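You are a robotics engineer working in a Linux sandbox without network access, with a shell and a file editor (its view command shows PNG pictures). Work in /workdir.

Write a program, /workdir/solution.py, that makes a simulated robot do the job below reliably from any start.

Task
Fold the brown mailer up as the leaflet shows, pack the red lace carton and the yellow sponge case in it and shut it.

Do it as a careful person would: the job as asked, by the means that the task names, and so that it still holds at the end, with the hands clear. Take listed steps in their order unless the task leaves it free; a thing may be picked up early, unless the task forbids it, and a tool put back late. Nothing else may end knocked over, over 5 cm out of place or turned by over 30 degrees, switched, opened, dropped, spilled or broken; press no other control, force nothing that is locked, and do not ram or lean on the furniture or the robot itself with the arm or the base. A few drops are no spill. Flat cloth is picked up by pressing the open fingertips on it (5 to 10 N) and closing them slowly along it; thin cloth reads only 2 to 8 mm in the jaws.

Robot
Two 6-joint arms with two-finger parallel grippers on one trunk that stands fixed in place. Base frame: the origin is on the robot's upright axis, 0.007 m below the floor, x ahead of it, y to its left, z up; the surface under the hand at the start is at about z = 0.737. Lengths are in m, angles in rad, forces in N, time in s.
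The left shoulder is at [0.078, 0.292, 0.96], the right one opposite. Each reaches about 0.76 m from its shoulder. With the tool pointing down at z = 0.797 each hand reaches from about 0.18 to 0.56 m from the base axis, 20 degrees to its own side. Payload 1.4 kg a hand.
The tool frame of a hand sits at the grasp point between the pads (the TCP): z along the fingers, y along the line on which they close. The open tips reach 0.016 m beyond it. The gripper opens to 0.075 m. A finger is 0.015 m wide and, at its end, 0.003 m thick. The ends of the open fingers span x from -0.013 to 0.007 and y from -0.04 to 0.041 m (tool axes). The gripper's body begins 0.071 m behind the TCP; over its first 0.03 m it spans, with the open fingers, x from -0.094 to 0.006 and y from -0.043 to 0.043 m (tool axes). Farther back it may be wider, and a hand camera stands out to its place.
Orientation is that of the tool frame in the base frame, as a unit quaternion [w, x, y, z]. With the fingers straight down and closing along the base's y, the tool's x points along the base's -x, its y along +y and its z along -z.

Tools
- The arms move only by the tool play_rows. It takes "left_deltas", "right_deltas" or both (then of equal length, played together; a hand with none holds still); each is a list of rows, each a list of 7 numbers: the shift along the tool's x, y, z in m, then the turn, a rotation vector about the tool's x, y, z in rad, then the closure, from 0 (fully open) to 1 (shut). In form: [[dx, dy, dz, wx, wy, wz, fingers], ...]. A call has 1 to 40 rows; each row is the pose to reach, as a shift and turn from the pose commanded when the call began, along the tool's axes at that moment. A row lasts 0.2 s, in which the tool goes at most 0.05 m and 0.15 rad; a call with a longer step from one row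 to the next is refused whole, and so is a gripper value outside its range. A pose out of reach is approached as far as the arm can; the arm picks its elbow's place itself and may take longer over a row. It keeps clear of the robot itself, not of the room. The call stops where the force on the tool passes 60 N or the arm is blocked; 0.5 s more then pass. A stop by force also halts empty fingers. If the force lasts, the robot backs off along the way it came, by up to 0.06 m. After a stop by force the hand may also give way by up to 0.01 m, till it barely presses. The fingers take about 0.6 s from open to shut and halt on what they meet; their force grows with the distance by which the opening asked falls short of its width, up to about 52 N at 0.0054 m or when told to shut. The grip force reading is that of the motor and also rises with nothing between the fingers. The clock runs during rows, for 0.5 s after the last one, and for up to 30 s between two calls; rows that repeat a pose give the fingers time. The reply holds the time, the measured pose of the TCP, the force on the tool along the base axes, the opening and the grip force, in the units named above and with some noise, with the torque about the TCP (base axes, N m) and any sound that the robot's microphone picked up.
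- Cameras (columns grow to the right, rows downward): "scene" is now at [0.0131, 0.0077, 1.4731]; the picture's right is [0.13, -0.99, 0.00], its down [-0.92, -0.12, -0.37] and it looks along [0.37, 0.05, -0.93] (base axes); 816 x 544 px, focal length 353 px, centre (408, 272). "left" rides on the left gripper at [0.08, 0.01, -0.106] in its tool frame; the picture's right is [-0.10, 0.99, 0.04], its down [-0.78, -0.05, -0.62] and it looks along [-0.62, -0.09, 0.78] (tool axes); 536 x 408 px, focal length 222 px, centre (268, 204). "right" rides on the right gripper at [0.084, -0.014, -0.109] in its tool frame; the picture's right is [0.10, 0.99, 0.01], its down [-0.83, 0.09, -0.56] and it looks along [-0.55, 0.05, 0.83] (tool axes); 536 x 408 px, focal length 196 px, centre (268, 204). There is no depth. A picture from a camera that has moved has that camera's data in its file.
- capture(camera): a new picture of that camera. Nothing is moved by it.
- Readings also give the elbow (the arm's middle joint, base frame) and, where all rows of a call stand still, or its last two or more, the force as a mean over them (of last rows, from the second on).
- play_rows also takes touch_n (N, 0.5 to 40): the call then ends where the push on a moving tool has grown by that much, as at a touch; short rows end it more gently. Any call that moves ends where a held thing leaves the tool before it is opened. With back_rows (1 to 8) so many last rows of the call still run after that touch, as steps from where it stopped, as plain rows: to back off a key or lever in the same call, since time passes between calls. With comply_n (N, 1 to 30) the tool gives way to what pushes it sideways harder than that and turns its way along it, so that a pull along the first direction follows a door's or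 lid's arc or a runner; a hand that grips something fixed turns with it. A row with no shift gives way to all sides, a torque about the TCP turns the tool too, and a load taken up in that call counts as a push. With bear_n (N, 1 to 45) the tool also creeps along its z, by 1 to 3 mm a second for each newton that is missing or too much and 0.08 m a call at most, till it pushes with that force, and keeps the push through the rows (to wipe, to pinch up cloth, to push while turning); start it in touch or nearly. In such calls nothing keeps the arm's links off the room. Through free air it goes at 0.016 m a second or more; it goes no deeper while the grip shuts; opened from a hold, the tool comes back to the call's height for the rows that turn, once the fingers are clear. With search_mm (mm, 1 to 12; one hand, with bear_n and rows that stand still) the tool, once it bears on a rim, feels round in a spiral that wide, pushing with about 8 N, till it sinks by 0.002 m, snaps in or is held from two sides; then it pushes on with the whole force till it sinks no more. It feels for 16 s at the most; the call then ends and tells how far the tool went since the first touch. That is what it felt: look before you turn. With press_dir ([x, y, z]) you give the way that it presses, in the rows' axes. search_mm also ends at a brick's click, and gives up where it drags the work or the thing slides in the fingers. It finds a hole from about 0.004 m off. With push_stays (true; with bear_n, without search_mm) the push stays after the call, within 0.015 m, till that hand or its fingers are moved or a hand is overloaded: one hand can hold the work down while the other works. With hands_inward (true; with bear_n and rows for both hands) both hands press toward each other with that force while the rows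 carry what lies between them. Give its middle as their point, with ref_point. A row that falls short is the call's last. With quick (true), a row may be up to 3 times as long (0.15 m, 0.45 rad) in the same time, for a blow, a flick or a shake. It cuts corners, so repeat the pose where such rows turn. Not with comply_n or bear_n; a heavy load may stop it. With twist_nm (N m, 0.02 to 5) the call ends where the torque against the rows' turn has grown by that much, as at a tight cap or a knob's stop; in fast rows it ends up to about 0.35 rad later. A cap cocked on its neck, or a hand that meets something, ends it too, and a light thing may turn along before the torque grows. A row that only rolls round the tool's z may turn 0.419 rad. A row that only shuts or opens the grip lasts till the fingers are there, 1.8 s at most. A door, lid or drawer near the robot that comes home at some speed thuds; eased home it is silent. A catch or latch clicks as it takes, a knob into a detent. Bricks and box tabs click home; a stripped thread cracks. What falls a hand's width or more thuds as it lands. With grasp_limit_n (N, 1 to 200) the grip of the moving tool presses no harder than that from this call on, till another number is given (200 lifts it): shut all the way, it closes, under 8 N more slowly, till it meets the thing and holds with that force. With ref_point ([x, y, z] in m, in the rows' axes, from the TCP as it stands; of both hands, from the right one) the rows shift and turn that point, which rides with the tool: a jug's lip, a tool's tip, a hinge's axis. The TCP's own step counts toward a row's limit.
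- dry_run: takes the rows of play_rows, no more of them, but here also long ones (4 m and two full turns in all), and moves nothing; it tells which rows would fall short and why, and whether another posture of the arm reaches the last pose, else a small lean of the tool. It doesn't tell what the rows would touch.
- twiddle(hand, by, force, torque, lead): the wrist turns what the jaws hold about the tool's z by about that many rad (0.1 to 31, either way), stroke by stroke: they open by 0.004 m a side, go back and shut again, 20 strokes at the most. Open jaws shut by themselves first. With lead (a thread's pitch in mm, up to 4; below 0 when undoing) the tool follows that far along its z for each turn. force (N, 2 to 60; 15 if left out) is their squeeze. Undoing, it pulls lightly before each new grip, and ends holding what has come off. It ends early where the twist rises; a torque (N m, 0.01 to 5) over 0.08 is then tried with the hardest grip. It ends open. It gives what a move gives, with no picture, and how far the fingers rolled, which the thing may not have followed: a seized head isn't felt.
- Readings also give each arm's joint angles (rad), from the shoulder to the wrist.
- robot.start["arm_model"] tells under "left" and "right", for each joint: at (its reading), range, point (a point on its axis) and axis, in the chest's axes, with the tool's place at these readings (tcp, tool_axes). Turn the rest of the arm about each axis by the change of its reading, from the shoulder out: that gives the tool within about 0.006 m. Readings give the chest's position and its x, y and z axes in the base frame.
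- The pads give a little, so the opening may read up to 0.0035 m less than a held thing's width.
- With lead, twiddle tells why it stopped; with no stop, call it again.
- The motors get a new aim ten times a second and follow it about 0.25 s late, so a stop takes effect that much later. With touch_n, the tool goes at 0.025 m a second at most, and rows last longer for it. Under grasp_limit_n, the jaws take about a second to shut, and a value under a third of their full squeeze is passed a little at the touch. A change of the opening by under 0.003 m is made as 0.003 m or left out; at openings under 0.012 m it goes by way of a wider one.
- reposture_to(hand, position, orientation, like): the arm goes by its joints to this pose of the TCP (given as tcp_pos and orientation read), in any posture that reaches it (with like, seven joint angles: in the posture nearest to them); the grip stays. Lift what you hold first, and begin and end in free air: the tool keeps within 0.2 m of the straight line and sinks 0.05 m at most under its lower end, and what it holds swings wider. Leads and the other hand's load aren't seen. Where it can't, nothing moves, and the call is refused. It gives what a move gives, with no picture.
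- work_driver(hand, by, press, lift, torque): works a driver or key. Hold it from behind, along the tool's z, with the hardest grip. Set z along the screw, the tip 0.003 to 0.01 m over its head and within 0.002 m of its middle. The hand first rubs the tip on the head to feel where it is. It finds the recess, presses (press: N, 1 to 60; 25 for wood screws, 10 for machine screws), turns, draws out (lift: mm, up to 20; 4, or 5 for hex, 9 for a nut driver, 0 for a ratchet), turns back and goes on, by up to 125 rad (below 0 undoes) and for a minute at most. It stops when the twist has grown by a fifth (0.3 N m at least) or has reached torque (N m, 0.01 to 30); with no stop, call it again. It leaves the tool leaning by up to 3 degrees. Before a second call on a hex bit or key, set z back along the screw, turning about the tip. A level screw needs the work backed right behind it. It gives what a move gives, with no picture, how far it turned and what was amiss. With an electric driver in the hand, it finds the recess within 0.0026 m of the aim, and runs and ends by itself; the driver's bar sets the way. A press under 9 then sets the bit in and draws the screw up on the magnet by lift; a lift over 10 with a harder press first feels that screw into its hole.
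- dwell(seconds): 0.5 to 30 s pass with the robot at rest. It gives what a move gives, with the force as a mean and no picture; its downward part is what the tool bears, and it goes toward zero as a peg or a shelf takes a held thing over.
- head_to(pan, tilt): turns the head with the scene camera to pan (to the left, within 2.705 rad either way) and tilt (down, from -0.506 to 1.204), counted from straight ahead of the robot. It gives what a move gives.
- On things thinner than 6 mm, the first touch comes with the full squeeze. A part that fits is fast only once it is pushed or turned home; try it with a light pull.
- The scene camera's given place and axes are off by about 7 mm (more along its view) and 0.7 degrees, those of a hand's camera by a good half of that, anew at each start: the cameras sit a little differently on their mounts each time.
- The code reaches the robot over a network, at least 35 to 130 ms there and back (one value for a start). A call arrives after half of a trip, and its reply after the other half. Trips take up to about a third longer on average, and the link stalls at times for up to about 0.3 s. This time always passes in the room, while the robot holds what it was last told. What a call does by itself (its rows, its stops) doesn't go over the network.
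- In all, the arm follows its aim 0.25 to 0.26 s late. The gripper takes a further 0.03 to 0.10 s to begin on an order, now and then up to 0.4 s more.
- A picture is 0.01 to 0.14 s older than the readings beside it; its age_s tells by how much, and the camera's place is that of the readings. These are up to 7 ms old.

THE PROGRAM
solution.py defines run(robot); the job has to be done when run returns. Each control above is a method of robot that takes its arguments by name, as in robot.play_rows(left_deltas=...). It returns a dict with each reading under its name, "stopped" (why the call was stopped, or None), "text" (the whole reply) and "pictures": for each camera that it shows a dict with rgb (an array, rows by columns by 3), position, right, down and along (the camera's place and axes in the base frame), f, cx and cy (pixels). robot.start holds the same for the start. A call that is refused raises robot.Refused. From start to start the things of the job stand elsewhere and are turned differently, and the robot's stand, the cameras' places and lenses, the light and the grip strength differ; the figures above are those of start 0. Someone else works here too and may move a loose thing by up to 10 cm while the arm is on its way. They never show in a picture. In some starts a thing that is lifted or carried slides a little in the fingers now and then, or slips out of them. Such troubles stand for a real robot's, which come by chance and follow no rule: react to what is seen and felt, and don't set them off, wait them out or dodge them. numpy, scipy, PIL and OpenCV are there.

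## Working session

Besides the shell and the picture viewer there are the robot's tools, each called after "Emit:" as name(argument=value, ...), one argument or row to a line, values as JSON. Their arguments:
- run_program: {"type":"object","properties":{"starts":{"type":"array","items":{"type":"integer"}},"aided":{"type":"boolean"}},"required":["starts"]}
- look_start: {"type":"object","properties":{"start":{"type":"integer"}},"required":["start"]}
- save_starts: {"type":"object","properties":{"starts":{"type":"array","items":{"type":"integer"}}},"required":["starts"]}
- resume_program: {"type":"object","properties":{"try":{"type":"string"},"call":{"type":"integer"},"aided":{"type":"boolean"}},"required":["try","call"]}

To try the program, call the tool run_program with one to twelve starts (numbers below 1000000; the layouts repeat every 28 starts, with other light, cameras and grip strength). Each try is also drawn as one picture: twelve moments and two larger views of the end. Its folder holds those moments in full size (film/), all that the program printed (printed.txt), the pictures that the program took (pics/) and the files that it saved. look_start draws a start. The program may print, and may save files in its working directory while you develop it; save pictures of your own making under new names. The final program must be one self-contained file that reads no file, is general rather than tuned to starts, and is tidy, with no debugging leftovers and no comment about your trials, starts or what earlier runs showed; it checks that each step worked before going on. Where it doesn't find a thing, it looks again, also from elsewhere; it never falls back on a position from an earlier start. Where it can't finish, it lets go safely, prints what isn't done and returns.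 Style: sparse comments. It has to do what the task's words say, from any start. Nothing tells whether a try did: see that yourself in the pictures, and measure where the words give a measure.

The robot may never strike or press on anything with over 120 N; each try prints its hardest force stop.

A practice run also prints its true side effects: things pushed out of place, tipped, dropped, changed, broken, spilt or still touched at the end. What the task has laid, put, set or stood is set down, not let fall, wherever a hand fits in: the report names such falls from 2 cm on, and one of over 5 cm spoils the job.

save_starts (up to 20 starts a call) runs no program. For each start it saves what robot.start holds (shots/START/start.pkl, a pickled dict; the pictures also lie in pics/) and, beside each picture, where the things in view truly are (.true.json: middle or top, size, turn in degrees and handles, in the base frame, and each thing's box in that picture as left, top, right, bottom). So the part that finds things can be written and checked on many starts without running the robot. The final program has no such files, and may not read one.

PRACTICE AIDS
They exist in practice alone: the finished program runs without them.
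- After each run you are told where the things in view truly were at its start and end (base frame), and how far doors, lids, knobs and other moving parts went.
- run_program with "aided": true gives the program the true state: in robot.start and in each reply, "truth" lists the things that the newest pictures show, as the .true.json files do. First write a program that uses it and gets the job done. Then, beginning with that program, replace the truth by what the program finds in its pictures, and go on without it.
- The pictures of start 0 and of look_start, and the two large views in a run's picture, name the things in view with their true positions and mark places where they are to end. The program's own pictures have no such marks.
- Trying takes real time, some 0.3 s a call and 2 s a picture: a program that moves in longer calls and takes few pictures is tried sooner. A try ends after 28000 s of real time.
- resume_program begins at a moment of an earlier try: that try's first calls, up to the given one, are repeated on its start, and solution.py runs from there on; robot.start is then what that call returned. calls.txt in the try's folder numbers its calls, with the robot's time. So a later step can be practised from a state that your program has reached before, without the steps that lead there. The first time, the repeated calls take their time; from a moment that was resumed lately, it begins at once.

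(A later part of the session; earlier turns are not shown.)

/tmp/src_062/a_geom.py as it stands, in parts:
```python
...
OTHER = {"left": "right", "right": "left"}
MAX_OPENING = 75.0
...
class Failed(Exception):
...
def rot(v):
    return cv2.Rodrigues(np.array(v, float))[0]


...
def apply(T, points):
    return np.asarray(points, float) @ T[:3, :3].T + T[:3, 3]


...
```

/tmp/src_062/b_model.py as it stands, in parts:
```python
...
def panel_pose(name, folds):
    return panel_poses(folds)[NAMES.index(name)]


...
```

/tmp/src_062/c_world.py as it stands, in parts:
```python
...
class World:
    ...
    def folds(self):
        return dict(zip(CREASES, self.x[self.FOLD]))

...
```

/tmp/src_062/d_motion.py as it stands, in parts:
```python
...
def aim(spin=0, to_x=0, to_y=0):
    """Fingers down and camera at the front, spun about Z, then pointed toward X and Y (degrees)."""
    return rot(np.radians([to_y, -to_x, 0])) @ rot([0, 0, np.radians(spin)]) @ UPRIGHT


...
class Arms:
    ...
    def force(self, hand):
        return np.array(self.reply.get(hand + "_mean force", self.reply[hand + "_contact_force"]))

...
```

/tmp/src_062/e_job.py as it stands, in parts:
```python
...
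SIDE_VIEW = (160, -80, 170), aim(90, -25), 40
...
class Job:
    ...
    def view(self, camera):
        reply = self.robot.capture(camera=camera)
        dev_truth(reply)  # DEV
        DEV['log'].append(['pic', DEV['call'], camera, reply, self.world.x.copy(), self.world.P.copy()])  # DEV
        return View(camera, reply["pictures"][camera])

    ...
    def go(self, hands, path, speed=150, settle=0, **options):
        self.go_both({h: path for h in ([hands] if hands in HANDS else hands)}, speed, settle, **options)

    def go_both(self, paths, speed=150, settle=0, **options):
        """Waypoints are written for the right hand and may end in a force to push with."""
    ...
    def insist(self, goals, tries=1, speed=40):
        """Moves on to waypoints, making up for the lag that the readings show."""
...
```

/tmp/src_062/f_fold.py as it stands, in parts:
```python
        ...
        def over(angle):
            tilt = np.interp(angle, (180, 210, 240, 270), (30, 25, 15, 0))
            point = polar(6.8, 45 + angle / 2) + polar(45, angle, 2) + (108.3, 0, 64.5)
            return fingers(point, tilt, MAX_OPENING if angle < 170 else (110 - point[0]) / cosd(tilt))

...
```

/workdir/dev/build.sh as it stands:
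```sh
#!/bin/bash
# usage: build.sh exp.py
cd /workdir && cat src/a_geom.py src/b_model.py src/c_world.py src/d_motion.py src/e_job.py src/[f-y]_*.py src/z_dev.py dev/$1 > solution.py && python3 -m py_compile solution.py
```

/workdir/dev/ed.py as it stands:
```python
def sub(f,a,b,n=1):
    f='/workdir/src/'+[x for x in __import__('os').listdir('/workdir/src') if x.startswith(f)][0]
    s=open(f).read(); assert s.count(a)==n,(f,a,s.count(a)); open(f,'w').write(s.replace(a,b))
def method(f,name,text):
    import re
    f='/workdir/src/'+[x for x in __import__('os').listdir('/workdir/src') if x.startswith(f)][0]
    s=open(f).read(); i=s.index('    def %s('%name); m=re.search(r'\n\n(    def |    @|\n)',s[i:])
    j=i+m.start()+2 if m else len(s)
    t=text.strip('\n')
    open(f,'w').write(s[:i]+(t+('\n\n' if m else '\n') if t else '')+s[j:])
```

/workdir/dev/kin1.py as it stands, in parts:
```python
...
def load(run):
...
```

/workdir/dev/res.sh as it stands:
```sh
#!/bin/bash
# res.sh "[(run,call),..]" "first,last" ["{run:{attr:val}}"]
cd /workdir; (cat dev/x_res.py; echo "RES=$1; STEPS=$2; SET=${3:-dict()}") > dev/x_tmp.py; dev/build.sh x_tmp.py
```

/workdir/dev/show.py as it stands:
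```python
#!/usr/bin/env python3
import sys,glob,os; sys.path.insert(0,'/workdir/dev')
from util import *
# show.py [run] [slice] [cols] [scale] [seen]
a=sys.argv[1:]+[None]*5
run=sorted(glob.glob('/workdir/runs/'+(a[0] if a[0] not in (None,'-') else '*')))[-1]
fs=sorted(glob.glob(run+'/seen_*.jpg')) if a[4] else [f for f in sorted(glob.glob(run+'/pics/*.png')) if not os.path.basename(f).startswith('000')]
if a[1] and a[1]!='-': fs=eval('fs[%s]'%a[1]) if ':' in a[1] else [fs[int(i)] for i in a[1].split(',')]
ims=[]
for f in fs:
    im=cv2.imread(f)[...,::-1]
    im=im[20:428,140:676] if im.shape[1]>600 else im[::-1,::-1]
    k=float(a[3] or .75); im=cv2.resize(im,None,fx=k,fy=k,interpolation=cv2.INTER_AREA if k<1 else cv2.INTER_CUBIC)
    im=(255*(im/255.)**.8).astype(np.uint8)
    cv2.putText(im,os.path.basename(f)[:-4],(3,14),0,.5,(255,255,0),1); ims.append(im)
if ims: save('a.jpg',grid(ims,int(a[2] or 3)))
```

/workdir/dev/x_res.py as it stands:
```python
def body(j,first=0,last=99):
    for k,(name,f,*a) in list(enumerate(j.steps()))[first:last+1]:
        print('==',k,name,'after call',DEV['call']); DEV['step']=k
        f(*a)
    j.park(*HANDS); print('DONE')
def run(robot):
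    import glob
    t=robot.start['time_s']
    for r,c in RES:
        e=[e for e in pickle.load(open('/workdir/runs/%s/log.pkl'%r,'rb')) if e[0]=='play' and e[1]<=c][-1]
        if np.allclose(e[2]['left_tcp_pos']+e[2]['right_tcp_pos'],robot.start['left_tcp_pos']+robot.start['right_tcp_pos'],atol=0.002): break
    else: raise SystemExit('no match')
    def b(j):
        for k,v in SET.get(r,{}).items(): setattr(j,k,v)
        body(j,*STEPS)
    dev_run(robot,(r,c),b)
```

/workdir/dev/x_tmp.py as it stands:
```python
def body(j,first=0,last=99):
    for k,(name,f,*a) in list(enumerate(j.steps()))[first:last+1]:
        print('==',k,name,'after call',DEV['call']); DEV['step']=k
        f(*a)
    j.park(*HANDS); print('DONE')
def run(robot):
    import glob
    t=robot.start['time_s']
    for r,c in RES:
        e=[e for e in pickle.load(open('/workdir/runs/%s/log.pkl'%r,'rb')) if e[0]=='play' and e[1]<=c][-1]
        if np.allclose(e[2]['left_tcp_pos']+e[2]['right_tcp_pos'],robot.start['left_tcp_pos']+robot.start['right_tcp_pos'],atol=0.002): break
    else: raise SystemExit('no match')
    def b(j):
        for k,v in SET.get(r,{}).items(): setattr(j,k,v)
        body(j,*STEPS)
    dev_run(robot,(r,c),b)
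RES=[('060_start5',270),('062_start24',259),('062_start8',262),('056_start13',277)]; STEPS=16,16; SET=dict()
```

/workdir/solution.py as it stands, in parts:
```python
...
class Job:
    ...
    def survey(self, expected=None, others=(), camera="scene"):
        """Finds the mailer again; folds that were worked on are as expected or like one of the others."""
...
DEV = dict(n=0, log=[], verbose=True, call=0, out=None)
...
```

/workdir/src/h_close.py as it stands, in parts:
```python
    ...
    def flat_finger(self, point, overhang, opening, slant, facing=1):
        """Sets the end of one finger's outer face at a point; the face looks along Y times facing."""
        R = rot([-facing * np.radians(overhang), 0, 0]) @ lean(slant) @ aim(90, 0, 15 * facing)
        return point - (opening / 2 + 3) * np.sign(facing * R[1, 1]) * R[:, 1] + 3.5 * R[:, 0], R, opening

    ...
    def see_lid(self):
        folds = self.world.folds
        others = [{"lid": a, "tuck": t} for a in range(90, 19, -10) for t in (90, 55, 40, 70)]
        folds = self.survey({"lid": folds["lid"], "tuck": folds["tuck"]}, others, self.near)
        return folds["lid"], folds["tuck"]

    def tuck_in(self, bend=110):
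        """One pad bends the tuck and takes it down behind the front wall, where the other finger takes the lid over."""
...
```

```bash
cd /workdir; python3 dev/show.py - 0:3 3 0.8; cat src/c_world.py | sed -n '1,215p'
```

```text
# ---------------------------------------------------------------- seeing

def camera_reading(picture):
    R = np.stack([picture[k] for k in ("right", "down", "along")], 1)
    return pose(1000 * np.array(picture["position"]), Rotation.from_matrix(R).as_matrix())


def sample(image, uv):
    return map_coordinates(image, [uv[..., 1], uv[..., 0]], order=1, mode="nearest")


def filled(shape, polygons):
    mask = np.zeros(shape, np.float32)
    for corners in polygons:
        cv2.fillPoly(mask, [np.round(16 * np.clip(corners, -9999, 9999)).astype(np.int32)], 1, shift=4)
    return mask


class View:
    def __init__(self, camera, picture):
        self.camera, self.reading = camera, camera_reading(picture)
        self.f, self.centre = picture["f"], np.array([picture["cx"], picture["cy"]]) - 0.5
        self.rgb = np.asarray(picture["rgb"])
        self.size = np.array(self.rgb.shape[1::-1])
        self.red = cv2.GaussianBlur(self.rgb[..., 0].astype(np.float32), (0, 0), 0.6)
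        logs = np.log(cv2.GaussianBlur(self.rgb.astype(np.float32), (0, 0), 0.8) + 3)
        self.warmth, self.blueness = logs[..., 0] - logs[..., 1], logs[..., 2] - logs[..., 1]

    def project(self, C, points):
        d = (points - C[:3, 3]) @ C[:3, :3]
        return self.centre + self.f * d[..., :2] / np.maximum(d[..., 2:], 1e-3)

    def shows(self, uv, margin=5):
        return ((uv > margin) & (uv < self.size - 1 - margin)).all(-1)


class Plan:
    """A square grid on the XY plane of a frame, as a camera at C sees it."""

    def __init__(self, view, C, frame, half, cell):
        self.frame, self.half, self.cell = frame, half, cell
        self.eye = apply(inv(frame), C[:3, 3])
        X, Y = np.meshgrid(*[np.arange(-half, half + 1, cell)] * 2)
        self.points = apply(frame, np.stack([X, Y, 0 * X], -1))
        self.uv = np.clip(view.project(C, self.points), -9, 9999).astype(np.float32)

    def lay(self, image):
        return cv2.remap(image.astype(np.float32), self.uv, None, cv2.INTER_LINEAR)

    def cells(self, points):
        rays = apply(inv(self.frame), points) - self.eye
        return (self.eye[:2] - rays[:, :2] * self.eye[2] / rays[:, 2:] + self.half) / self.cell

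    def cover(self, polygons):
        return filled(self.uv.shape[:2], map(self.cells, polygons))


class World:
    """One Gaussian belief about the flaws of arms and cameras, the mailer's place and its folds."""

    LENS = {"scene": np.arange(0, 6), "left": np.arange(6, 12), "right": np.arange(12, 18)}
    ARM = {"left": 18 + np.arange(ARM_FLAWS), "right": 18 + ARM_FLAWS + np.arange(ARM_FLAWS)}
    PLACE = 18 + 2 * ARM_FLAWS + np.arange(4)
    FOLD = PLACE[-1] + 1 + np.arange(len(CREASES))
    PLAY = FOLD[-1] + 1 + np.arange(6)

    def __init__(self, start):
        self.mount = {h: inv(tcp_reading(start, h)) @ camera_reading(start["pictures"][h]) for h in HANDS}
        self.x = np.zeros(self.PLAY[-1] + 1)
        self.P = np.eye(len(self.x))
        self.reset(self.LENS["scene"], 0, [5, 5, 8, 0.008, 0.008, 0.008])
        for h in HANDS:
            self.reset(self.LENS[h], 0, [3, 3, 6, 0.005, 0.005, 0.005])
        self.reset(self.PLACE, [380, 0, 732, -90], [100, 100, 8, 30])
        self.reset(self.FOLD, 0, 0.05)
        self.hues = {}

    def reset(self, index, value, spread):
        self.x[index] = value
        self.P[index, :] = self.P[:, index] = 0
        self.P[index, index] = np.square(spread)

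    def expect(self, crease, angle, spread):
        self.reset(self.FOLD[CREASES.index(crease)], angle, spread)

    def loosen(self, shift, turn):
        self.P[self.PLACE, self.PLACE] += np.square([shift, shift, 0, turn])
        self.P[self.FOLD, self.FOLD] += 1

    @property
    def box(self):
        return planar(*self.x[self.PLACE])

    @property
    def folds(self):
        return dict(zip(CREASES, self.x[self.FOLD]))

    def true_tcp(self, hand, T):
        return nudged(T, error_basis(hand, joints_for(hand, T)) @ self.x[self.ARM[hand]])

    def command_for(self, hand, wanted):
        T = wanted
        for _ in range(3):
            T = nudged(T, between(self.true_tcp(hand, T), wanted))
        return within_reach(hand, T)

    def camera(self, view):
        """The camera's true pose, and its derivative (a twist about the lens) by the belief."""
        name, J = view.camera, np.zeros((6, len(self.x)))
        C = view.reading
        if name in HANDS:
            T = C @ inv(self.mount[name])
            J[:, self.ARM[name]] = error_basis(name, joints_for(name, T))
            J[:, self.PLAY] = np.eye(6)
            C = nudged(T, J @ self.x) @ self.mount[name]
            J[:3] += np.cross(J[3:].T, C[:3, 3] - T[:3, 3]).T
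        e = self.x[self.LENS[name]]
        J[:, self.LENS[name]] = np.kron(np.eye(2), C[:3, :3])
        return C @ pose(e[:3], rot(e[3:])), J

    def outline(self, view, C):
        """Visible points of the mailer's silhouette: panel, place, pixel and outward normal."""
        poses = self.box @ panel_poses(self.folds)
        R, eye = poses[EDGE_PANEL, :3, :3], C[:3, 3]
        points = np.einsum("nij,nj->ni", R, EDGE_POINT) + poses[EDGE_PANEL, :3, 3]
        tangents = np.einsum("nij,nj->ni", R, EDGE_TANGENT)
        across = unit(np.cross(points - eye, tangents))
        across *= np.sign((across * np.cross(R[:, :, 2], tangents)).sum(1))[:, None]
        points += HALF_THICKNESS * np.sign((across * R[:, :, 2]).sum(1))[:, None] * R[:, :, 2]
        uv = view.project(C, points)
        t = unit(view.project(C, points + tangents) - uv)
        normals = np.c_[-t[:, 1], t[:, 0]]
        gain = ((view.project(C, points + across) - uv) * normals).sum(1)
        normals *= np.sign(gain)[:, None]
        keep = view.shows(uv)
        for pixels in (1, 4):
            beside = points + across * pixels / np.maximum(abs(gain), 0.05)[:, None]
            keep[keep] = first_hit(poses, eye, beside[keep])[1] < 0
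        return EDGE_PANEL[keep], points[keep], uv[keep], normals[keep]

    def slopes(self, view, C, J_camera, panel, points, normals):
        """How far each edge point moves across its edge in the picture, by the belief."""
        uv = view.project(C, points)
        g = np.stack([((view.project(C, points + 0.1 * e) - uv) * normals).sum(1) * 10 for e in np.eye(3)], 1)
        J = -np.hstack([g, np.cross(points - C[:3, 3], g)]) @ J_camera
        J[:, self.PLACE] = np.c_[g, np.radians(np.cross(points - self.box[:3, 3], g)[:, 2])]
        for k, T in enumerate((self.box @ panel_poses(self.folds))[1:]):
            _, point, axis, _ = PANELS[CREASES[k]]
            moment = np.cross(points - apply(T, point), g) @ T[:3, :3] @ axis
            J[:, self.FOLD[k]] = np.radians(moment) * CARRIES[panel, k]
        return J

    def find_edges(self, view, uv, normals, reach):
        """Offset of the best step from card to table along each normal, and where there is one."""
        card, table, _ = self.hues[view.camera]
        steps = np.arange(-np.ceil(reach.max()) - 3, np.ceil(reach.max()) + 3.01, 0.5)
        line = uv[:, None] + normals[:, None] * steps[:, None]
        share = (sample(view.warmth, line) - table) / (card - table)
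        red = sample(view.red, line)
        offsets = steps[6:-6]
        drop = red[:, 5:-7] - red[:, 7:-5]
        score = drop * (share[:, :-12] > 0.72) * (share[:, 12:] < 0.33) * (red[:, 2:-10] > 1.15 * red[:, 10:-2])
        score = score * np.maximum(1 - 0.5 * (offsets / reach[:, None]) ** 2, 0) * (abs(offsets) <= reach[:, None])
        best = score.argmax(1)
        near = np.maximum(drop, 0) ** 2 * (abs(offsets - offsets[best][:, None]) <= 1.5)
        return near @ offsets / (near.sum(1) + 1e-9), score.max(1) > 2

    def observe(self, view, rounds=9):
        """Fits the belief to a picture; gives the number of edge points that then agree."""
        self.reset(self.PLAY, 0, [0.6, 0.6, 0.5, 0.002, 0.002, 0.002])
        x0, information = self.x.copy(), np.linalg.inv(self.P)
        for k in range(rounds):
            C, J_camera = self.camera(view)
            panel, points, uv, normals = self.outline(view, C)
            if len(uv) < 15:
                self.x = x0
                return 0
            J = self.slopes(view, C, J_camera, panel, points, normals)
            spread = np.sqrt(np.einsum("ni,ni->n", J @ self.P, J))
            reach = np.clip(3 * spread, 0, 40) * 0.65 ** max(k - 1, 0) + 2.5
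            offset, found = self.find_edges(view, uv, normals, reach)
            scale = np.maximum(reach / 3.5, 0.8)
            weight = found / (1 + (offset / scale) ** 2) / 1.2 ** 2
            H = information + J.T @ (J * weight[:, None])
            self.x = self.x + np.linalg.solve(H, J.T @ (weight * offset) - information @ (self.x - x0))
        self.P = np.linalg.inv(H)
        agree = found & (abs(offset) < 1.5)
        dev_seen(self, view, uv, agree)  # DEV
        return int(agree.sum())

    def surfaces(self, view):
        """Which pixels show card and which the table's top."""
        if view.camera not in self.hues:
            level = view.warmth - np.percentile(view.warmth[view.red > 25], 6)
            return (level > 0.23) & (level < 0.75), level < 0.12
        card, table, blueness = self.hues[view.camera]
        share = (view.warmth - table) / (card - table)
        return (share > 0.72) & (share < 1.7) & (abs(view.blueness - blueness + 0.07) < 0.24), share < 0.3

    def plan(self, view, half, cell=4, height=0):
        x, y, z, _ = self.x[self.PLACE]
        return Plan(view, self.camera(view)[0], pose((x, y, z + height)), half, cell)

    def polygons(self, change=0, folds=()):
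        poses = planar(*self.x[self.PLACE] + change) @ panel_poses(dict(self.folds, **dict(folds)))
        return [apply(T, PANELS[name][3]) for name, T in zip(NAMES, poses)]

    def search(self, view, reach, turn):
        """The change of place with which the mailer best covers the card in view, and how well."""
        wide, near = self.plan(view, 440 + reach), self.plan(view, 440)
        card, table = (wide.lay(mask) for mask in self.surfaces(view))
        best = (-np.inf, None)
        for angle in range(-turn, turn + 1, 3):
```

View /workdir/pics/a.jpg

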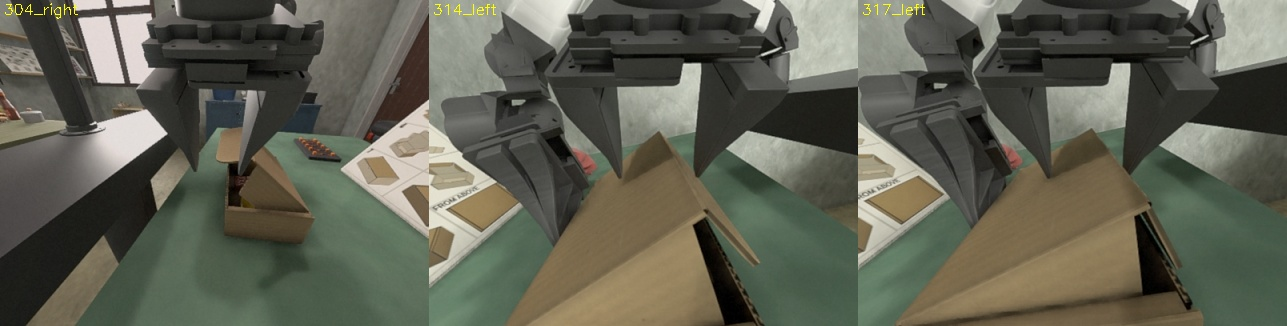

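```bash
cd /workdir; sed -n '215,300p' src/c_world.py; cat > dev/refit.py <<'E'
import sys,os,pickle; sys.path.insert(0,'/workdir'); sys.path.insert(0,'/workdir/dev')
from solution import *
import solution
from builtins import print
os.makedirs('/tmp/refit',exist_ok=True); os.chdir('/tmp/refit'); DEV['out']=sys.stdout
def pics(run):
    log=pickle.load(open('/workdir/runs/%s/log.pkl'%run,'rb'))
    for e in log[1:]:
        if e[0]=='pic':
            class R: 
                start=log[0][3]
                def capture(s,camera,r=e[3]): return r
            j=Job(R()); j.world.mount,j.world.hues=log[0][1:3]; j.world.x,j.world.P=e[4].copy(),e[5].copy()
            yield e[1],e[2],j
E
cd dev; python3 - <<'E'
from refit import *
for c,cam,j in list(pics('063_start8'))[:3]:
    L={271:59,274:70,277:78}[c]
    j.survey({'lid':L,'tuck':100},[{'tuck':t,'lid':l} for t in range(120,50,-10) for l in (L,L+4,L-4)],cam)
E
```

```text
        for angle in range(-turn, turn + 1, 3):
            cover = near.cover(self.polygons([0, 0, 0, angle]))
            rim = cv2.dilate(cover, np.ones((15, 15))) - cover
            scores = cv2.matchTemplate(card - table, cover, cv2.TM_CCORR) - cv2.matchTemplate(card, rim, cv2.TM_CCORR)
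            _, score, _, corner = cv2.minMaxLoc(scores / cover.sum())
            if score > best[0]:
                best = score, np.array([*(wide.cell * np.array(corner) - reach), 0, angle])
        return best

    def likeliest(self, view, guesses):
        """Which set of folds best covers the card in view; earlier ones win where it is close."""
        C, (card, table) = self.camera(view)[0], self.surfaces(view)
        scores = []
        for folds in guesses:
            cover = filled(card.shape, [view.project(C, corners) for corners in self.polygons(0, folds)]) > 0
            scores.append(int(card[cover].sum()) - int(table[cover].sum()) - 3 * len(scores) - 15 * bool(scores))
        return guesses[np.argmax(scores)]

    def learn_hues(self, view, change):
        plan = self.plan(view, 600)
        cover = plan.cover(self.polygons(change))
        card, table = (plan.lay(mask) > 0.9 for mask in self.surfaces(view))
        card, table = card & (cover > 0), table & (cv2.dilate(cover, np.ones((15, 15))) > cover)
        warmth, blueness = plan.lay(view.warmth), plan.lay(view.blueness)
        self.hues[view.camera] = np.median(warmth[card]), np.median(warmth[table]), np.median(blueness[card])

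    def free_place(self, view, wanted):
        """The place nearest to the wanted one to which the mailer can slide on free table."""
        plan, place = self.plan(view, 560), self.x[self.PLACE]
        poses = panel_poses(self.folds)
        cover = cv2.dilate(np.uint8(plan.cover(self.polygons())), np.ones((7, 7)))
        green = cv2.morphologyEx(np.uint8(plan.lay(self.surfaces(view)[1]) > 0.3), cv2.MORPH_OPEN, np.ones((5, 5)))
        parts = cv2.connectedComponents(green | np.uint8(cover & (plan.points[..., 0] > place[0])))[1]
        hull = cv2.convexHull(cv2.findNonZero(green * (parts == parts[len(parts) // 2, len(parts) // 2 + 5])))
        top = cv2.fillPoly(0 * green, [hull], 1)
        free = np.uint8((green >= top) | (cover > 0)
                        | (cv2.erode(top, np.ones((9, 9))) == 0) & (plan.points[..., 0] < place[0]))
        room, support = (plan.cell * cv2.distanceTransform(m, cv2.DIST_L2, 3).clip(0, 99) for m in (free, top))
        room = np.where(plan.points[..., 0] > place[0] + 200, np.minimum(room, support), room)
        edge = (np.einsum("nij,nj->ni", poses[EDGE_PANEL, :3, :3], EDGE_POINT) + poses[EDGE_PANEL, :3, 3])[::3]
        edge[:, 2] = 0
        feet = np.array([(-90, -66, 0), (90, -66, 0)])

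        def cost(goal):
            swept = np.vstack([apply(planar(*place + share * (goal - place)), edge) for share in (0.25, 0.5, 0.75, 1)])
            clearance = sample(room, plan.cells(swept)).min()
            ledge = sample(support, plan.cells(apply(planar(*goal), feet))).min()
            return (np.sum(((goal - wanted) / [20, 45, np.inf, 6]) ** 2)
                    + (max(25 - clearance, 0) / 3) ** 2 + (max(32 - ledge, 0) / 4) ** 2)

        self.dev = plan, room, support  # DEV
        return min((np.array([x, y, place[2], wanted[3] + turn]) for x in wanted[0] + np.arange(-64, 41, 8)
                    for y in wanted[1] + np.arange(-105, 106, 15) for turn in (-10, -5, 0, 5, 10)), key=cost)

    def find_item(self, view, item, frame, reach):
        """The item's frame, if it lies flat on the given frame's plane within reach of its origin."""
        card, table, blueness = self.hues[view.camera]
        if item == "case":
            mask = view.blueness < blueness - 0.45
        else:
            share = (view.warmth - table) / (card - table)
            bright = view.red > 1.45 * np.median(np.append(view.red[share < 0.2], 60))
            mask = (share > 1.8) & (view.red > 30) | bright & (share > 0.3) & (view.blueness > blueness + 0.1)
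        plan = Plan(view, self.camera(view)[0], frame @ pose((0, 0, 12)), reach + 70, 2)
        blobs = cv2.morphologyEx(np.uint8(plan.lay(mask) > 0.5), cv2.MORPH_CLOSE, np.ones((5, 5)))
        blobs = cv2.morphologyEx(blobs, cv2.MORPH_OPEN, np.ones((5, 5)))
        self.dev = blobs  # DEV
        best = (1, None)
        for blob in cv2.findContours(blobs, cv2.RETR_EXTERNAL, cv2.CHAIN_APPROX_SIMPLE)[0]:
            centre, size, turn = cv2.minAreaRect(blob)
            misfit = np.linalg.norm((np.sort(size) * plan.cell - ITEMS[item][:2] - 3) / [35, 28])
            if misfit < best[0] and cv2.contourArea(blob) > 0.65 * np.prod(size):
                best = misfit, frame @ planar(*(plan.cell * np.array(centre) - plan.half), 0,
                                              turn + 90 * (size[0] > size[1]))
        self.dev_misfit = best[0]  # DEV
        return best[1]
  TRUE [0.392, -0.044, 0.725] -92.0 tilt 0 front=90 back=91 lid=62 tuck=88 Lfe=90 Lbe=90 Lwing=88 Louter=90 Ltop=90 Linner=89 Rbe=90 Rwing=88
  seen 1 left 126 of 274 [391.7 -67.9 723.3 -91.9] front=82 back=89 lid=67 tuck=89 Lfe=90 Lbe=90 Lwing=82 Louter=90 Ltop=85 Linner=90 Rfe=89 Rbe=90 Rwing=90 Router=90 Rtop=86 Rinner=90
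  TRUE [0.39, -0.045, 0.725] -92.0 tilt 0 front=90 back=91 lid=71 tuck=90 Lfe=90 Lbe=90 Lwing=89 Louter=90 Ltop=90 Linner=89 Rbe=90 Rwing=89
  seen 2 left 85 of 202 [400.3 -46.3 723.5 -92.8] front=89 back=91 lid=71 tuck=80 Lfe=90 Lbe=90 Lwing=82 Louter=89 Ltop=85 Linner=90 Rfe=90 Rbe=90 Rwing=89 Router=89 Rtop=86 Rinner=90
  TRUE [0.393, -0.046, 0.725] -92.0 tilt 0 front=90 back=91 lid=76 tuck=64 Lfe=90 Lbe=90 Lwing=89 Louter=90 Ltop=90 Linner=89 Rbe=90 Rwing=89
  seen 3 left 85 of 238 [394.  -40.1 722.8 -90.4] front=88 back=91 lid=76 tuck=77 Lfe=90 Lbe=90 Lwing=82 Louter=89 Ltop=85 Linner=90 Rfe=90 Rbe=90 Rwing=90 Router=89 Rtop=86 Rinner=90
```

```bash
cd /workdir/dev; python3 - <<'E'
from ed import *
method('h','tuck_in','''    def tuck_in(self, bend=112):
        """One pad bends the tuck and takes it down behind the front wall, where the other finger takes the lid over."""
        def fingers(panel, point, lid, finger, opening=60, to_y=17, tuck=0):
            R = rot([np.radians(to_y), 0, 0]) @ aim(90, -35)
            point = apply(panel_pose(panel, {"back": 90, "lid": lid, "tuck": tuck}), point)
            return point - finger * opening / 2 * R[:, 1] - 4 * R[:, 0], R, opening

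        def bending(lid, tuck, gap=0):
            return fingers("tuck", (15, np.interp(tuck, (55, 70), (301, 297)), -gap), lid, 1, tuck=tuck)

        def closing(lid, gap=0, opening=MAX_OPENING):
            return fingers("lid", (15, 197.5, -gap), lid, -1, opening, 6)

        def stop(x, y, z=45):
            return self.flat_finger((x, y, z), 0, 0, 58, -1)

        back, aside = self.near, ((160, 60, 170), aim(90, -45), 0)
        hand = OTHER[back]
        lid, tuck = self.world.folds["lid"], self.world.folds["tuck"]
        self.go_both({back: [aside], hand: [SIDE_VIEW]})
        self.go_both({back: [stop(40, 85, 100), stop(-10, 81), stop(-20, 68)],
                      hand: [bending(lid, tuck, 45), bending(lid, tuck, 15)]}, 100)
        self.go(hand, [bending(lid, tuck), bending(lid + 11, tuck)], 40)
        for share in (0.25, 0.5, 0.75, 1, 1, 1):
            self.insist({back: stop(-20, 66 - 3 * share),
                         hand: bending(lid + 11 + share * (46 - lid), tuck + share * (bend - tuck))})
        for angle in (65, 70):
            self.insist({back: stop(-20, 63), hand: bending(angle, bend - (angle - 65) / 2)})
            if self.arms.force(hand)[2] > 14:
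                raise Failed("the tuck stands on the front wall")
        self.view(hand)  # DEV
        self.go_both({back: [stop(-20, 66)], hand: [closing(71, opening=60)]}, 30)
        self.go_both({back: [stop(-10, 81)], hand: [closing(73), closing(78)]}, 30)
        self.view(hand)  # DEV
        self.go(back, [stop(40, 85, 100), aside], 100)
        self.go(hand, [(*closing(a), (0, 0, -8)) for a in (82, 87, 91)], 30, 15)
        self.go_both({hand: [closing(90, 40), SIDE_VIEW], back: [SIDE_VIEW]}, 80)
        self.survey({"lid": 90, "tuck": 90})
        if self.see_lid()[0] < 86:
            raise Failed("the lid does not stay shut")
''')
E
./res.sh "[('060_start5',270),('062_start24',259),('062_start8',262),('056_start13',277)]" 16,16
```

```text
(no output)
```

Emit:
resume_program(
  try="062_start8",
  call=262,
  aided=true,
)

```text
start 8: the program ran to its end; ended at 568 s after 21 calls; force stops 0; side effects: none; picture: runs/064_start8/film.png
truly, at the start (base frame, m): brown mailer middle [0.315, -0.047, 0.725], turned -94.0 degrees; red lace carton middle [0.389, 0.291, 0.733], turned -83.0 degrees; brown mailer inside top [0.319, -0.047, 0.727], turned -94.0 degrees; yellow sponge case middle [0.299, -0.406, 0.733], turned 11.0 degrees; brown mailer left outer wall middle [0.326, 0.093, 0.725], turned to 0.0 degrees (shut 90.0, open 0.0); brown mailer left wall top middle [0.329, 0.128, 0.725], turned to 0.0 degrees (shut 90.0, open 0.0); brown mailer left inner wall middle [0.331, 0.162, 0.725], turned to 0.0 degrees (shut 90.0, open 0.0); brown mailer left front ear middle [0.229, 0.095, 0.725], turned to -0.0 degrees (shut 90.0, open 0.0); brown mailer left back ear middle [0.422, 0.081, 0.725], turned to 0.0 degrees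 (shut 90.0, open 0.0); brown mailer right outer wall middle [0.305, -0.186, 0.725], turned to 0.0 degrees (shut 90.0, open 0.0); brown mailer right wall top middle [0.302, -0.221, 0.725], turned to 0.0 degrees (shut 90.0, open 0.0); brown mailer front wall middle [0.218, -0.039, 0.725], turned to 0.0 degrees (shut 90.0, open 0.0); brown mailer right front ear middle [0.209, -0.174, 0.725], turned to -0.0 degrees (shut 90.0, open 0.0); brown mailer back wall middle [0.413, -0.054, 0.725], turned to -0.0 degrees (shut 90.0, open 0.0); brown mailer right inner wall middle [0.3, -0.255, 0.725], turned to 0.0 degrees (shut 90.0, open 0.0); brown mailer right back ear middle [0.402, -0.188, 0.725], turned to 0.0 degrees (shut 90.0, open 0.0)
truly, at the end (base frame, m): brown mailer right wall top middle [0.381, -0.146, 0.788], turned to 91.0 degrees (shut 90.0, open 0.0); brown mailer right outer wall middle [0.381, -0.149, 0.757], turned to 89.6 degrees (shut 90.0, open 0.0); brown mailer right lid wing middle [0.381, -0.138, 0.764], turned to 89.0 degrees (shut 90.0, open 0.0); brown mailer right inner wall middle [0.381, -0.142, 0.757], turned to 88.4 degrees (shut 90.0, open 0.0); brown mailer left wall top middle [0.386, 0.064, 0.789], turned to 90.3 degrees (shut 90.0, open 0.0); brown mailer left front ear middle [0.349, 0.065, 0.756], turned to 89.6 degrees (shut 90.0, open 0.0); brown mailer left outer wall middle [0.386, 0.068, 0.757], turned to 89.6 degrees (shut 90.0, open 0.0); red t-shirt middle [0.642, -0.443, 0.756], its own corners (two of the hem, then the upper outer ends) [[0.563, -0.441, 0.725], [0.635, -0.439, 0.725], [0.682, -0.546, 0.725], [0.595, -0.362, 0.725]], the middle of its top edge [0.723, -0.474, 0.729], 20% lying open; brown mailer lid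 middle [0.384, -0.041, 0.787], turned to 90.2 degrees (shut 90.0, open 0.0); brown mailer left inner wall middle [0.386, 0.061, 0.757], turned to 89.0 degrees (shut 90.0, open 0.0); brown mailer left lid wing middle [0.385, 0.057, 0.764], turned to 89.0 degrees (shut 90.0, open 0.0); brown mailer tuck flap middle [0.32, -0.039, 0.758], turned to 89.5 degrees (shut 90.0, open 0.0); brown mailer front wall middle [0.317, -0.039, 0.757], turned to 89.5 degrees (shut 90.0, open 0.0); lace stud middle [0.659, 0.351, 0.741], turned -95.0 degrees; lace stud middle [0.663, 0.393, 0.741], turned -95.0 degrees; lace stud middle [0.655, 0.309, 0.741], turned -95.0 degrees
truly, parts that move: brown mailer left outer wall turns from 90 (shut) to 0 (open) degrees: 0 at the start, 0 to 89.6 on the way, 89.6 at the end; brown mailer left wall top turns from 90 (shut) to 0 (open) degrees: 0 at the start, 0 to 90.4 on the way, 90.3 at the end; brown mailer left inner wall turns from 90 (shut) to 0 (open) degrees: 0 at the start, 0 to 89 on the way, 89 at the end; brown mailer left front ear turns from 90 (shut) to 0 (open) degrees: -0 at the start, -0 to 89.6 on the way, 89.6 at the end; brown mailer left back ear turns from 90 (shut) to 0 (open) degrees: 0 at the start, 0 to 0 on the way, 0 at the end; brown mailer right outer wall turns from 90 (shut) to 0 (open) degrees: 0 at the start, 0 to 89.6 on the way, 89.6 at the end; brown mailer right wall top turns from 90 (shut) to 0 (open) degrees: 0 at the start, 0 to 91 on the way, 91 at the end; brown mailer front wall turns from 90 (shut) to 0 (open) degrees: 0 at the start, 0 to 90 on the way, 89.5 at the end
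```

```bash
cd /workdir; dev/log | cut -c1-170 | grep -v "File\|seen"
```

```text
/workdir/runs/064_start8
== 16 tuck the lid in after call 262
#263 t535 | L [-159,-81,170] e[1,-1,0] F[1,4,1] w40 | R [160,59,168] e[0,-1,-2] F[-1,-6,-1] w0 BOX[0.384,-0.042,0.725] -90.0 0 
#264 t538 | L [-13,-46,172] e[-2,1,1] F[0,0,0] w61 | R [-19,69,39] e[0,-2,-2] F[-1,6,-2] w0 BOX[0.383,-0.042,0.725] -90.0 0 
#265 t540 | L [-12,-56,128] e[0,1,0] F[0,1,3] w61 lid=58 tuck=54
#266 t541 | L [-13,-53,122] e[-1,-3,0] F[0,-1,2] w61 | R [-19,68,40] e[-1,-2,-4] F[0,5,-1] w0 BOX[0.384,-0.042,0.725] -90.0 0 lid=60 tuck=59
#267 t542 | L [-13,-45,116] e[-2,-7,-1] F[-3,-7,1] w61 | R [-19,70,42] e[-1,0,-4] F[0,3,-2] w0 BOX[0.386,-0.043,0.725] -90.0 0 tuck=71
#268 t543 | L [-12,-37,110] e[-2,-11,-3] F[-4,-7,1] w61 | R [-19,71,42] e[-2,4,-3] F[-1,8,-1] w0 BOX[0.387,-0.043,0.725] -91.0 0 tuck=83
#269 t544 | L [-12,-27,108] e[-3,-15,-4] F[-2,-7,2] w61 | R [-20,70,43] e[-2,8,-2] F[0,7,-1] w0 lid=58 tuck=98
#270 t545 | L [-13,-23,108] e[-4,-16,-6] F[-2,-7,2] w61 | R [-19,70,43] e[-3,12,-1] F[0,8,0] w0 tuck=102
#271 t546 | L [-13,-24,108] e[-5,-16,-7] F[-3,-6,2] w61 | R [-19,69,42] e[-3,15,0] F[0,10,2] w0 BOX[0.386,-0.043,0.725] -92.0 0 lid=56 tuck=104
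#272 t548 | L [-12,-25,95] e[-5,-15,-4] F[-4,-10,5] w60 | R [-19,67,42] e[-3,16,0] F[1,9,2] w0 BOX[0.385,-0.044,0.726] -92.0 0 lid=62 tuck=109
#273 t548 | L [-12,-28,84] e[-5,-13,-2] F[-5,-7,10] w60 | R [-19,67,42] e[-3,18,0] F[2,12,2] w0 BOX[0.385,-0.044,0.725] -92.0 0 lid=70 tuck=107
  TRUE [0.385, -0.044, 0.725] -92.0 tilt 0 front=90 back=91 lid=70 tuck=107 Lfe=90 Lwing=89 Louter=90 Ltop=90 Linner=89 Rwing=89 Router=90 Rtop=91 Rinner=88
#275 t550 | L [-11,-26,91] e[1,1,3] F[-3,-6,6] w60 | R [-19,71,39] e[-1,2,-2] F[1,-7,2] w0 BOX[0.387,-0.045,0.726] -91.0 0 lid=68 tuck=104
#276 t552 | L [-10,-32,83] e[2,5,5] F[-1,2,4] w75 | R [-10,82,40] e[-2,-2,-2] F[0,-4,1] w0 BOX[0.387,-0.045,0.725] -91.0 0 lid=73 tuck=101
  TRUE [0.387, -0.045, 0.725] -91.0 tilt 0 front=90 back=90 lid=73 tuck=101 Lfe=90 Lwing=89 Louter=90 Ltop=90 Linner=89 Rwing=89 Router=90 Rtop=91 Rinner=88
#278 t555 | R [159,60,167] e[-1,0,-3] F[0,6,1] w0 
#279 t559 | L [-13,-37,64] e[8,9,9] F[1,1,5] w75 BOX[0.386,-0.043,0.725] -91.0 0 lid=90 tuck=90
#280 t564 | L [-160,-79,171] e[0,1,1] F[1,-3,-4] w40 | R [161,-79,170] e[1,1,0] F[0,1,-1] w41 BOX[0.384,-0.041,0.725] -91.0 0 
  TRUE [0.384, -0.041, 0.725] -91.0 tilt 0 front=90 back=91 lid=90 tuck=90 Lfe=90 Lwing=89 Louter=90 Ltop=90 Linner=89 Rwing=89 Router=90 Rtop=91 Rinner=88
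front=90 back=91 lid=90 tuck=90 Lfe=90 Lwing=89 Louter=90 Ltop=90 Linner=89 Rwing=89 Router=90 Rtop=91 Rinner=88
#283 t568 | L [-436,-108,205] e[0,0,-2] F[1,-4,-1] w0 | R [363,-75,207] e[-1,2,0] F[-2,-4,-1] w0 
DONE
```

```bash
cd /workdir/dev; python3 - <<'E'
from ed import *
sub('h','''        def closing(lid, gap=0, opening=MAX_OPENING):
            return fingers("lid", (15, 197.5, -gap), lid, -1, opening, 6)
''','''        def closing(lid, push=6, gap=0, opening=MAX_OPENING):
            return *fingers("lid", (15, 197.5, -gap), lid, -1, opening, 6), (0, 0, -push)
''')
sub('h','[(*closing(a), (0, 0, -8)) for a in (82, 87, 91)]','[closing(a, 11) for a in (82, 87, 91)]')
sub('h','closing(90, 40)','closing(90, 0, 40)')
sub('h','[2] > 14:','[2] > 17:')
E
cd ..; grep -A3 "^goal" runs/062_start23/log.txt | grep goal;  for s in 062_start23 061_start4 062_start4 062_start5 062_start8 062_start24; do echo "### $s"; awk '/^== 7/{p=1} /^== 8/{p=0} p' runs/$s/log.txt | grep -E "^#|TRUE" | sed -n '1p;4p;6,7p;11p' | cut -c1-200; done
```

```text
goal [417.   0. 737. -90.]
goal [417.    0.  736.3 -90. ]
### 062_start23
  TRUE [0.413, -0.003, 0.741] -87.0 tilt 0 Lfe=1 Lbe=88 Rbe=88
#105 t224 | R [22,19,-5] e[-18,32,23] F[4,0,36] w0 
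#107 t229 | L [-71,-103,32] e[-12,-30,-19] F[1,-12,6] w0 | r [21,24,-5] e[-19,38,23] F[3,2,36] w0 BOX[0.421,-0.001,0.741] -91.0 0 front=38 back=39
#108 t237 | L [-90,-72,3] e[-26,-45,-22] F[-9,-21,17] w0 | r [26,40,-5] e[-14,53,23] F[3,6,31] w0 BOX[0.449,-0.002,0.741] -102.0 0 front=14 back=38
  TRUE [0.437, -0.006, 0.741] -102.0 tilt 0 front=17 Lfe=1 Lbe=87 Rbe=87
### 061_start4
  TRUE [0.376, -0.01, 0.737] -91.0 tilt 0 back=40 Lfe=1 Lbe=86 Rbe=84
#99 t208 | R [29,25,-2] e[-12,11,14] F[-1,0,26] w0 
#101 t213 | L [-83,-96,36] e[-13,-16,-10] F[-2,-3,0] w0 | r [27,31,-2] e[-14,17,14] F[1,1,24] w0 BOX[0.386,-0.007,0.737] -95.0 0 front=46 back=39
#102 t221 | L [-94,-50,11] e[-24,-24,-15] F[-8,-9,4] w0 | r [36,52,-1] e[-5,38,15] F[3,4,19] w0 BOX[0.421,-0.016,0.737] -109.0 0 front=30 back=38
  TRUE [0.411, -0.016, 0.737] -109.0 tilt 0 front=23 Lfe=1 Lbe=86 Rbe=84
### 062_start4
  TRUE [0.418, -0.056, 0.737] -96.0 tilt 0 Lfe=1 Lbe=87 Rbe=84
#99 t206 | R [25,19,-8] e[-16,32,19] F[1,5,30] w0 BOX[0.419,-0.056,0.737] -96.0 0 
#101 t211 | L [-71,-94,37] e[-11,-22,-14] F[-4,-9,2] w0 | r [23,23,-8] e[-18,36,19] F[1,5,29] w0 BOX[0.425,-0.054,0.737] -99.0 0 front=52
#102 t219 | L [-66,-35,24] e[-3,-8,-1] F[-3,-9,12] w0 front=141 Lfe=-13 Rfe=-13
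  TRUE [0.41, -0.06, 0.737] -99.0 tilt 0 Lbe=87 Rbe=84
### 062_start5
  TRUE [0.37, -0.064, 0.727] -90.0 tilt 0 Lbe=86 Rbe=89
#99 t212 | R [25,17,-3] e[-15,30,20] F[2,3,42] w0 
#101 t217 | L [-60,-86,43] e[0,-13,-7] F[-2,-5,1] w0 front=71
#102 t225 | L [-61,-33,26] e[3,-6,1] F[-2,-10,12] w0 front=147 Lfe=-28 Rfe=-28
  TRUE [0.37, -0.065, 0.727] -90.0 tilt 0 Lfe=-12 Lbe=86 Rfe=-12 Rbe=89
### 062_start8
  TRUE [0.375, -0.044, 0.725] -89.0 tilt 0 Lbe=87 Rbe=85
#99 t202 | R [24,19,-5] e[-16,32,18] F[2,5,39] w0 
#101 t207 | L [-61,-86,42] e[-2,-13,-8] F[3,-2,-3] w0 front=69
#102 t215 | L [-63,-33,25] e[1,-6,0] F[0,-9,13] w0 front=147 Lfe=-29 Rfe=-29
  TRUE [0.369, -0.045, 0.726] -89.0 tilt 0 Lfe=-13 Lbe=87 Rfe=-13 Rbe=85
### 062_start24
  TRUE [0.381, 0.001, 0.723] -90.0 tilt 0 Lbe=86 Rbe=86
#99 t203 | R [24,19,-7] e[-18,31,18] F[3,2,33] w0 
#101 t208 | L [-63,-86,42] e[-4,-13,-8] F[0,-4,2] w0 front=68
#102 t216 | L [-64,-34,24] e[0,-7,-1] F[-2,-12,13] w0 front=150 Lfe=-42 Rfe=-42
  TRUE [0.373, -0.003, 0.723] -90.0 tilt 0 Lfe=-20 Lbe=85 Rfe=-20 Rbe=86
```

```bash
cd /workdir; for s in 062_start23 062_start4 062_start5 062_start8; do echo "### $s"; awk '/^== 5/{p=1} /^== 6/{p=0} p' runs/$s/log.txt | grep -E "^#" | grep -E "front=|back=" | cut -c1-190;  awk '/^== 7/{p=1} /^== 8/{p=0} p' runs/$s/log.txt | grep -E "^#" | sed -n '4p;7p' | cut -c1-200; done
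```

```text
### 062_start23
#74 t157 | R [106,5,157] e[1,1,-1] F[-2,5,-3] w2 BOX[0.386,-0.007,0.794] -88.0 53 front=52 back=1 Lfe=1 Louter=2 Rbe=90
#75 t158 | L [-69,-82,34] e[1,0,-1] F[2,1,-2] w0 BOX[0.385,-0.007,0.798] -89.0 48 front=32 back=6 Rbe=89
#76 t161 | R [104,58,52] e[-1,-1,1] F[2,-4,9] w2 BOX[0.411,-0.004,0.742] -87.0 1 front=16 back=53 Louter=1 Rbe=90
#78 t164 | L [-83,-43,-1] e[15,10,13] F[-1,-1,27] w0 | r [104,58,50] e[-1,-1,-1] F[-1,1,1] w2 BOX[0.411,-0.004,0.741] -87.0 0 front=14
#79 t168 | R [105,55,91] e[0,0,-1] F[-2,6,-2] w40 BOX[0.412,-0.004,0.741] -87.0 0 front=21 back=23 Rbe=88
#83 t177 | R [104,40,42] e[-1,-1,-2] F[0,2,2] w2 front=4 back=76 Rbe=90
#84 t181 | l [-80,-41,-1] e[17,9,14] F[-1,-1,28] w0 | R [105,51,99] e[0,-1,-2] F[-3,7,-2] w40 BOX[0.412,-0.004,0.741] -86.0 0 front=13 back=34 Rbe=88
#88 t191 | R [106,32,35] e[1,-1,-3] F[0,1,0] w2 BOX[0.412,-0.005,0.741] -87.0 0 front=2 back=86 Rbe=89
#89 t194 | R [106,52,101] e[1,0,-1] F[0,2,-1] w40 BOX[0.413,-0.004,0.741] -87.0 0 front=11 back=40 Rbe=88
#106 t226 | L [-60,-141,5] e[0,0,0] F[-3,-2,1] w0 
#109 t240 | L [-60,-108,91] e[0,-1,1] F[-2,-1,-1] w0 front=17
### 062_start4
#68 t140 | R [105,4,158] e[0,0,0] F[-1,4,-2] w2 BOX[0.389,-0.086,0.791] -96.0 53 front=52 back=1
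#69 t141 | L [-69,-84,34] e[1,-2,-1] F[0,0,-4] w0 | r [106,5,160] e[1,1,2] F[-2,3,-2] w2 BOX[0.388,-0.086,0.795] -96.0 50 front=30 back=5
#70 t144 | R [104,59,52] e[-1,1,1] F[1,-2,7] w2 BOX[0.414,-0.088,0.738] -96.0 1 front=18 back=54
#72 t147 | L [-84,-46,-1] e[14,8,16] F[-2,-2,28] w0 | r [105,58,50] e[0,0,0] F[-1,0,2] w2 BOX[0.414,-0.089,0.737] -96.0 0 front=17
#73 t150 | R [105,55,92] e[0,1,-1] F[-3,4,-1] w40 BOX[0.415,-0.089,0.737] -96.0 0 front=21 back=23 Rbe=84
#77 t160 | R [103,41,44] e[-2,1,0] F[-2,1,3] w2 front=7 back=77 Rbe=89
#78 t163 | l [-84,-45,-1] e[16,9,16] F[-3,-1,28] w0 | R [105,53,99] e[0,1,-1] F[-1,6,-2] w40 BOX[0.417,-0.089,0.737] -95.0 0 front=16 back=34 Rbe=84
#82 t172 | R [103,34,38] e[-2,1,0] F[0,1,3] w2 BOX[0.418,-0.089,0.737] -94.0 0 front=10 back=86
#83 t176 | R [105,53,102] e[0,1,-1] F[-2,6,-3] w40 BOX[0.42,-0.089,0.737] -93.0 0 front=16 back=41 Rbe=84
#100 t208 | L [-60,-142,5] e[0,0,0] F[-1,-2,3] w0 BOX[0.418,-0.056,0.737] -96.0 0 
#103 t221 | L [-61,-107,89] e[-1,-1,-1] F[-1,0,-3] w0 front=81 Lfe=-1 Rfe=-1
### 062_start5
#68 t144 | R [105,7,160] e[0,2,2] F[-2,4,-2] w2 BOX[0.317,-0.066,0.78] -91.0 52 front=52 back=3 Louter=6
#69 t145 | L [-69,-83,33] e[1,-1,-2] F[0,1,-3] w0 BOX[0.315,-0.065,0.784] -92.0 48 front=41 back=7 Louter=-0
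#70 t148 | R [104,60,53] e[-1,0,3] F[1,-8,15] w2 BOX[0.341,-0.064,0.727] -91.0 0 front=27 back=54
#73 t155 | R [104,64,96] e[-1,0,-1] F[-1,4,-2] w40 back=23 Rbe=89
#77 t164 | R [105,39,45] e[0,0,2] F[1,-11,14] w2 BOX[0.341,-0.064,0.727] -90.0 0 back=78
#78 t168 | R [105,62,101] e[0,0,-3] F[1,1,-3] w40 back=35 Rbe=89
#82 t177 | R [105,34,40] e[0,1,2] F[0,-5,9] w2 back=87
#83 t181 | R [106,63,105] e[1,-1,-1] F[1,-1,-2] w40 back=41 Rbe=89
#100 t213 | L [-58,-143,7] e[2,-2,2] F[-1,0,3] w0 
#103 t227 | L [-60,-107,91] e[-1,0,1] F[0,1,-2] w0 front=85 Lfe=-12 Rfe=-12
### 062_start8
#68 t136 | R [106,3,158] e[1,-1,0] F[-3,4,-2] w2 BOX[0.315,-0.045,0.78] -90.0 54 front=54 Lfe=-1 Louter=6
#69 t138 | L [-71,-83,36] e[-1,-1,1] F[0,0,-4] w0 BOX[0.313,-0.043,0.785] -91.0 48 front=39 back=6 Louter=-0 Rbe=90
#70 t141 | R [103,58,50] e[-2,-1,-1] F[-1,-1,5] w2 BOX[0.34,-0.041,0.726] -89.0 0 front=28 back=54
#73 t147 | R [105,66,97] e[0,2,0] F[-1,3,0] w40 BOX[0.34,-0.042,0.725] -89.0 0 back=23 Rbe=85
#77 t156 | R [105,39,44] e[0,0,1] F[0,-1,4] w2 back=76
#78 t160 | R [105,62,103] e[0,0,-1] F[-1,2,-2] w40 BOX[0.341,-0.042,0.725] -89.0 0 back=34 Rbe=85
#82 t169 | R [105,32,38] e[0,-1,0] F[-1,0,2] w2 back=86
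#83 t173 | l [-83,-40,-1] e[16,8,12] F[-3,-1,29] w0 | R [105,65,104] e[0,1,-2] F[1,0,-2] w40 back=40 Rbe=85
#100 t204 | L [-60,-143,10] e[0,-1,5] F[0,-2,3] w0 
#103 t217 | L [-60,-107,89] e[0,0,-1] F[1,0,-3] w0 front=85 Lfe=-13 Rfe=-13
```

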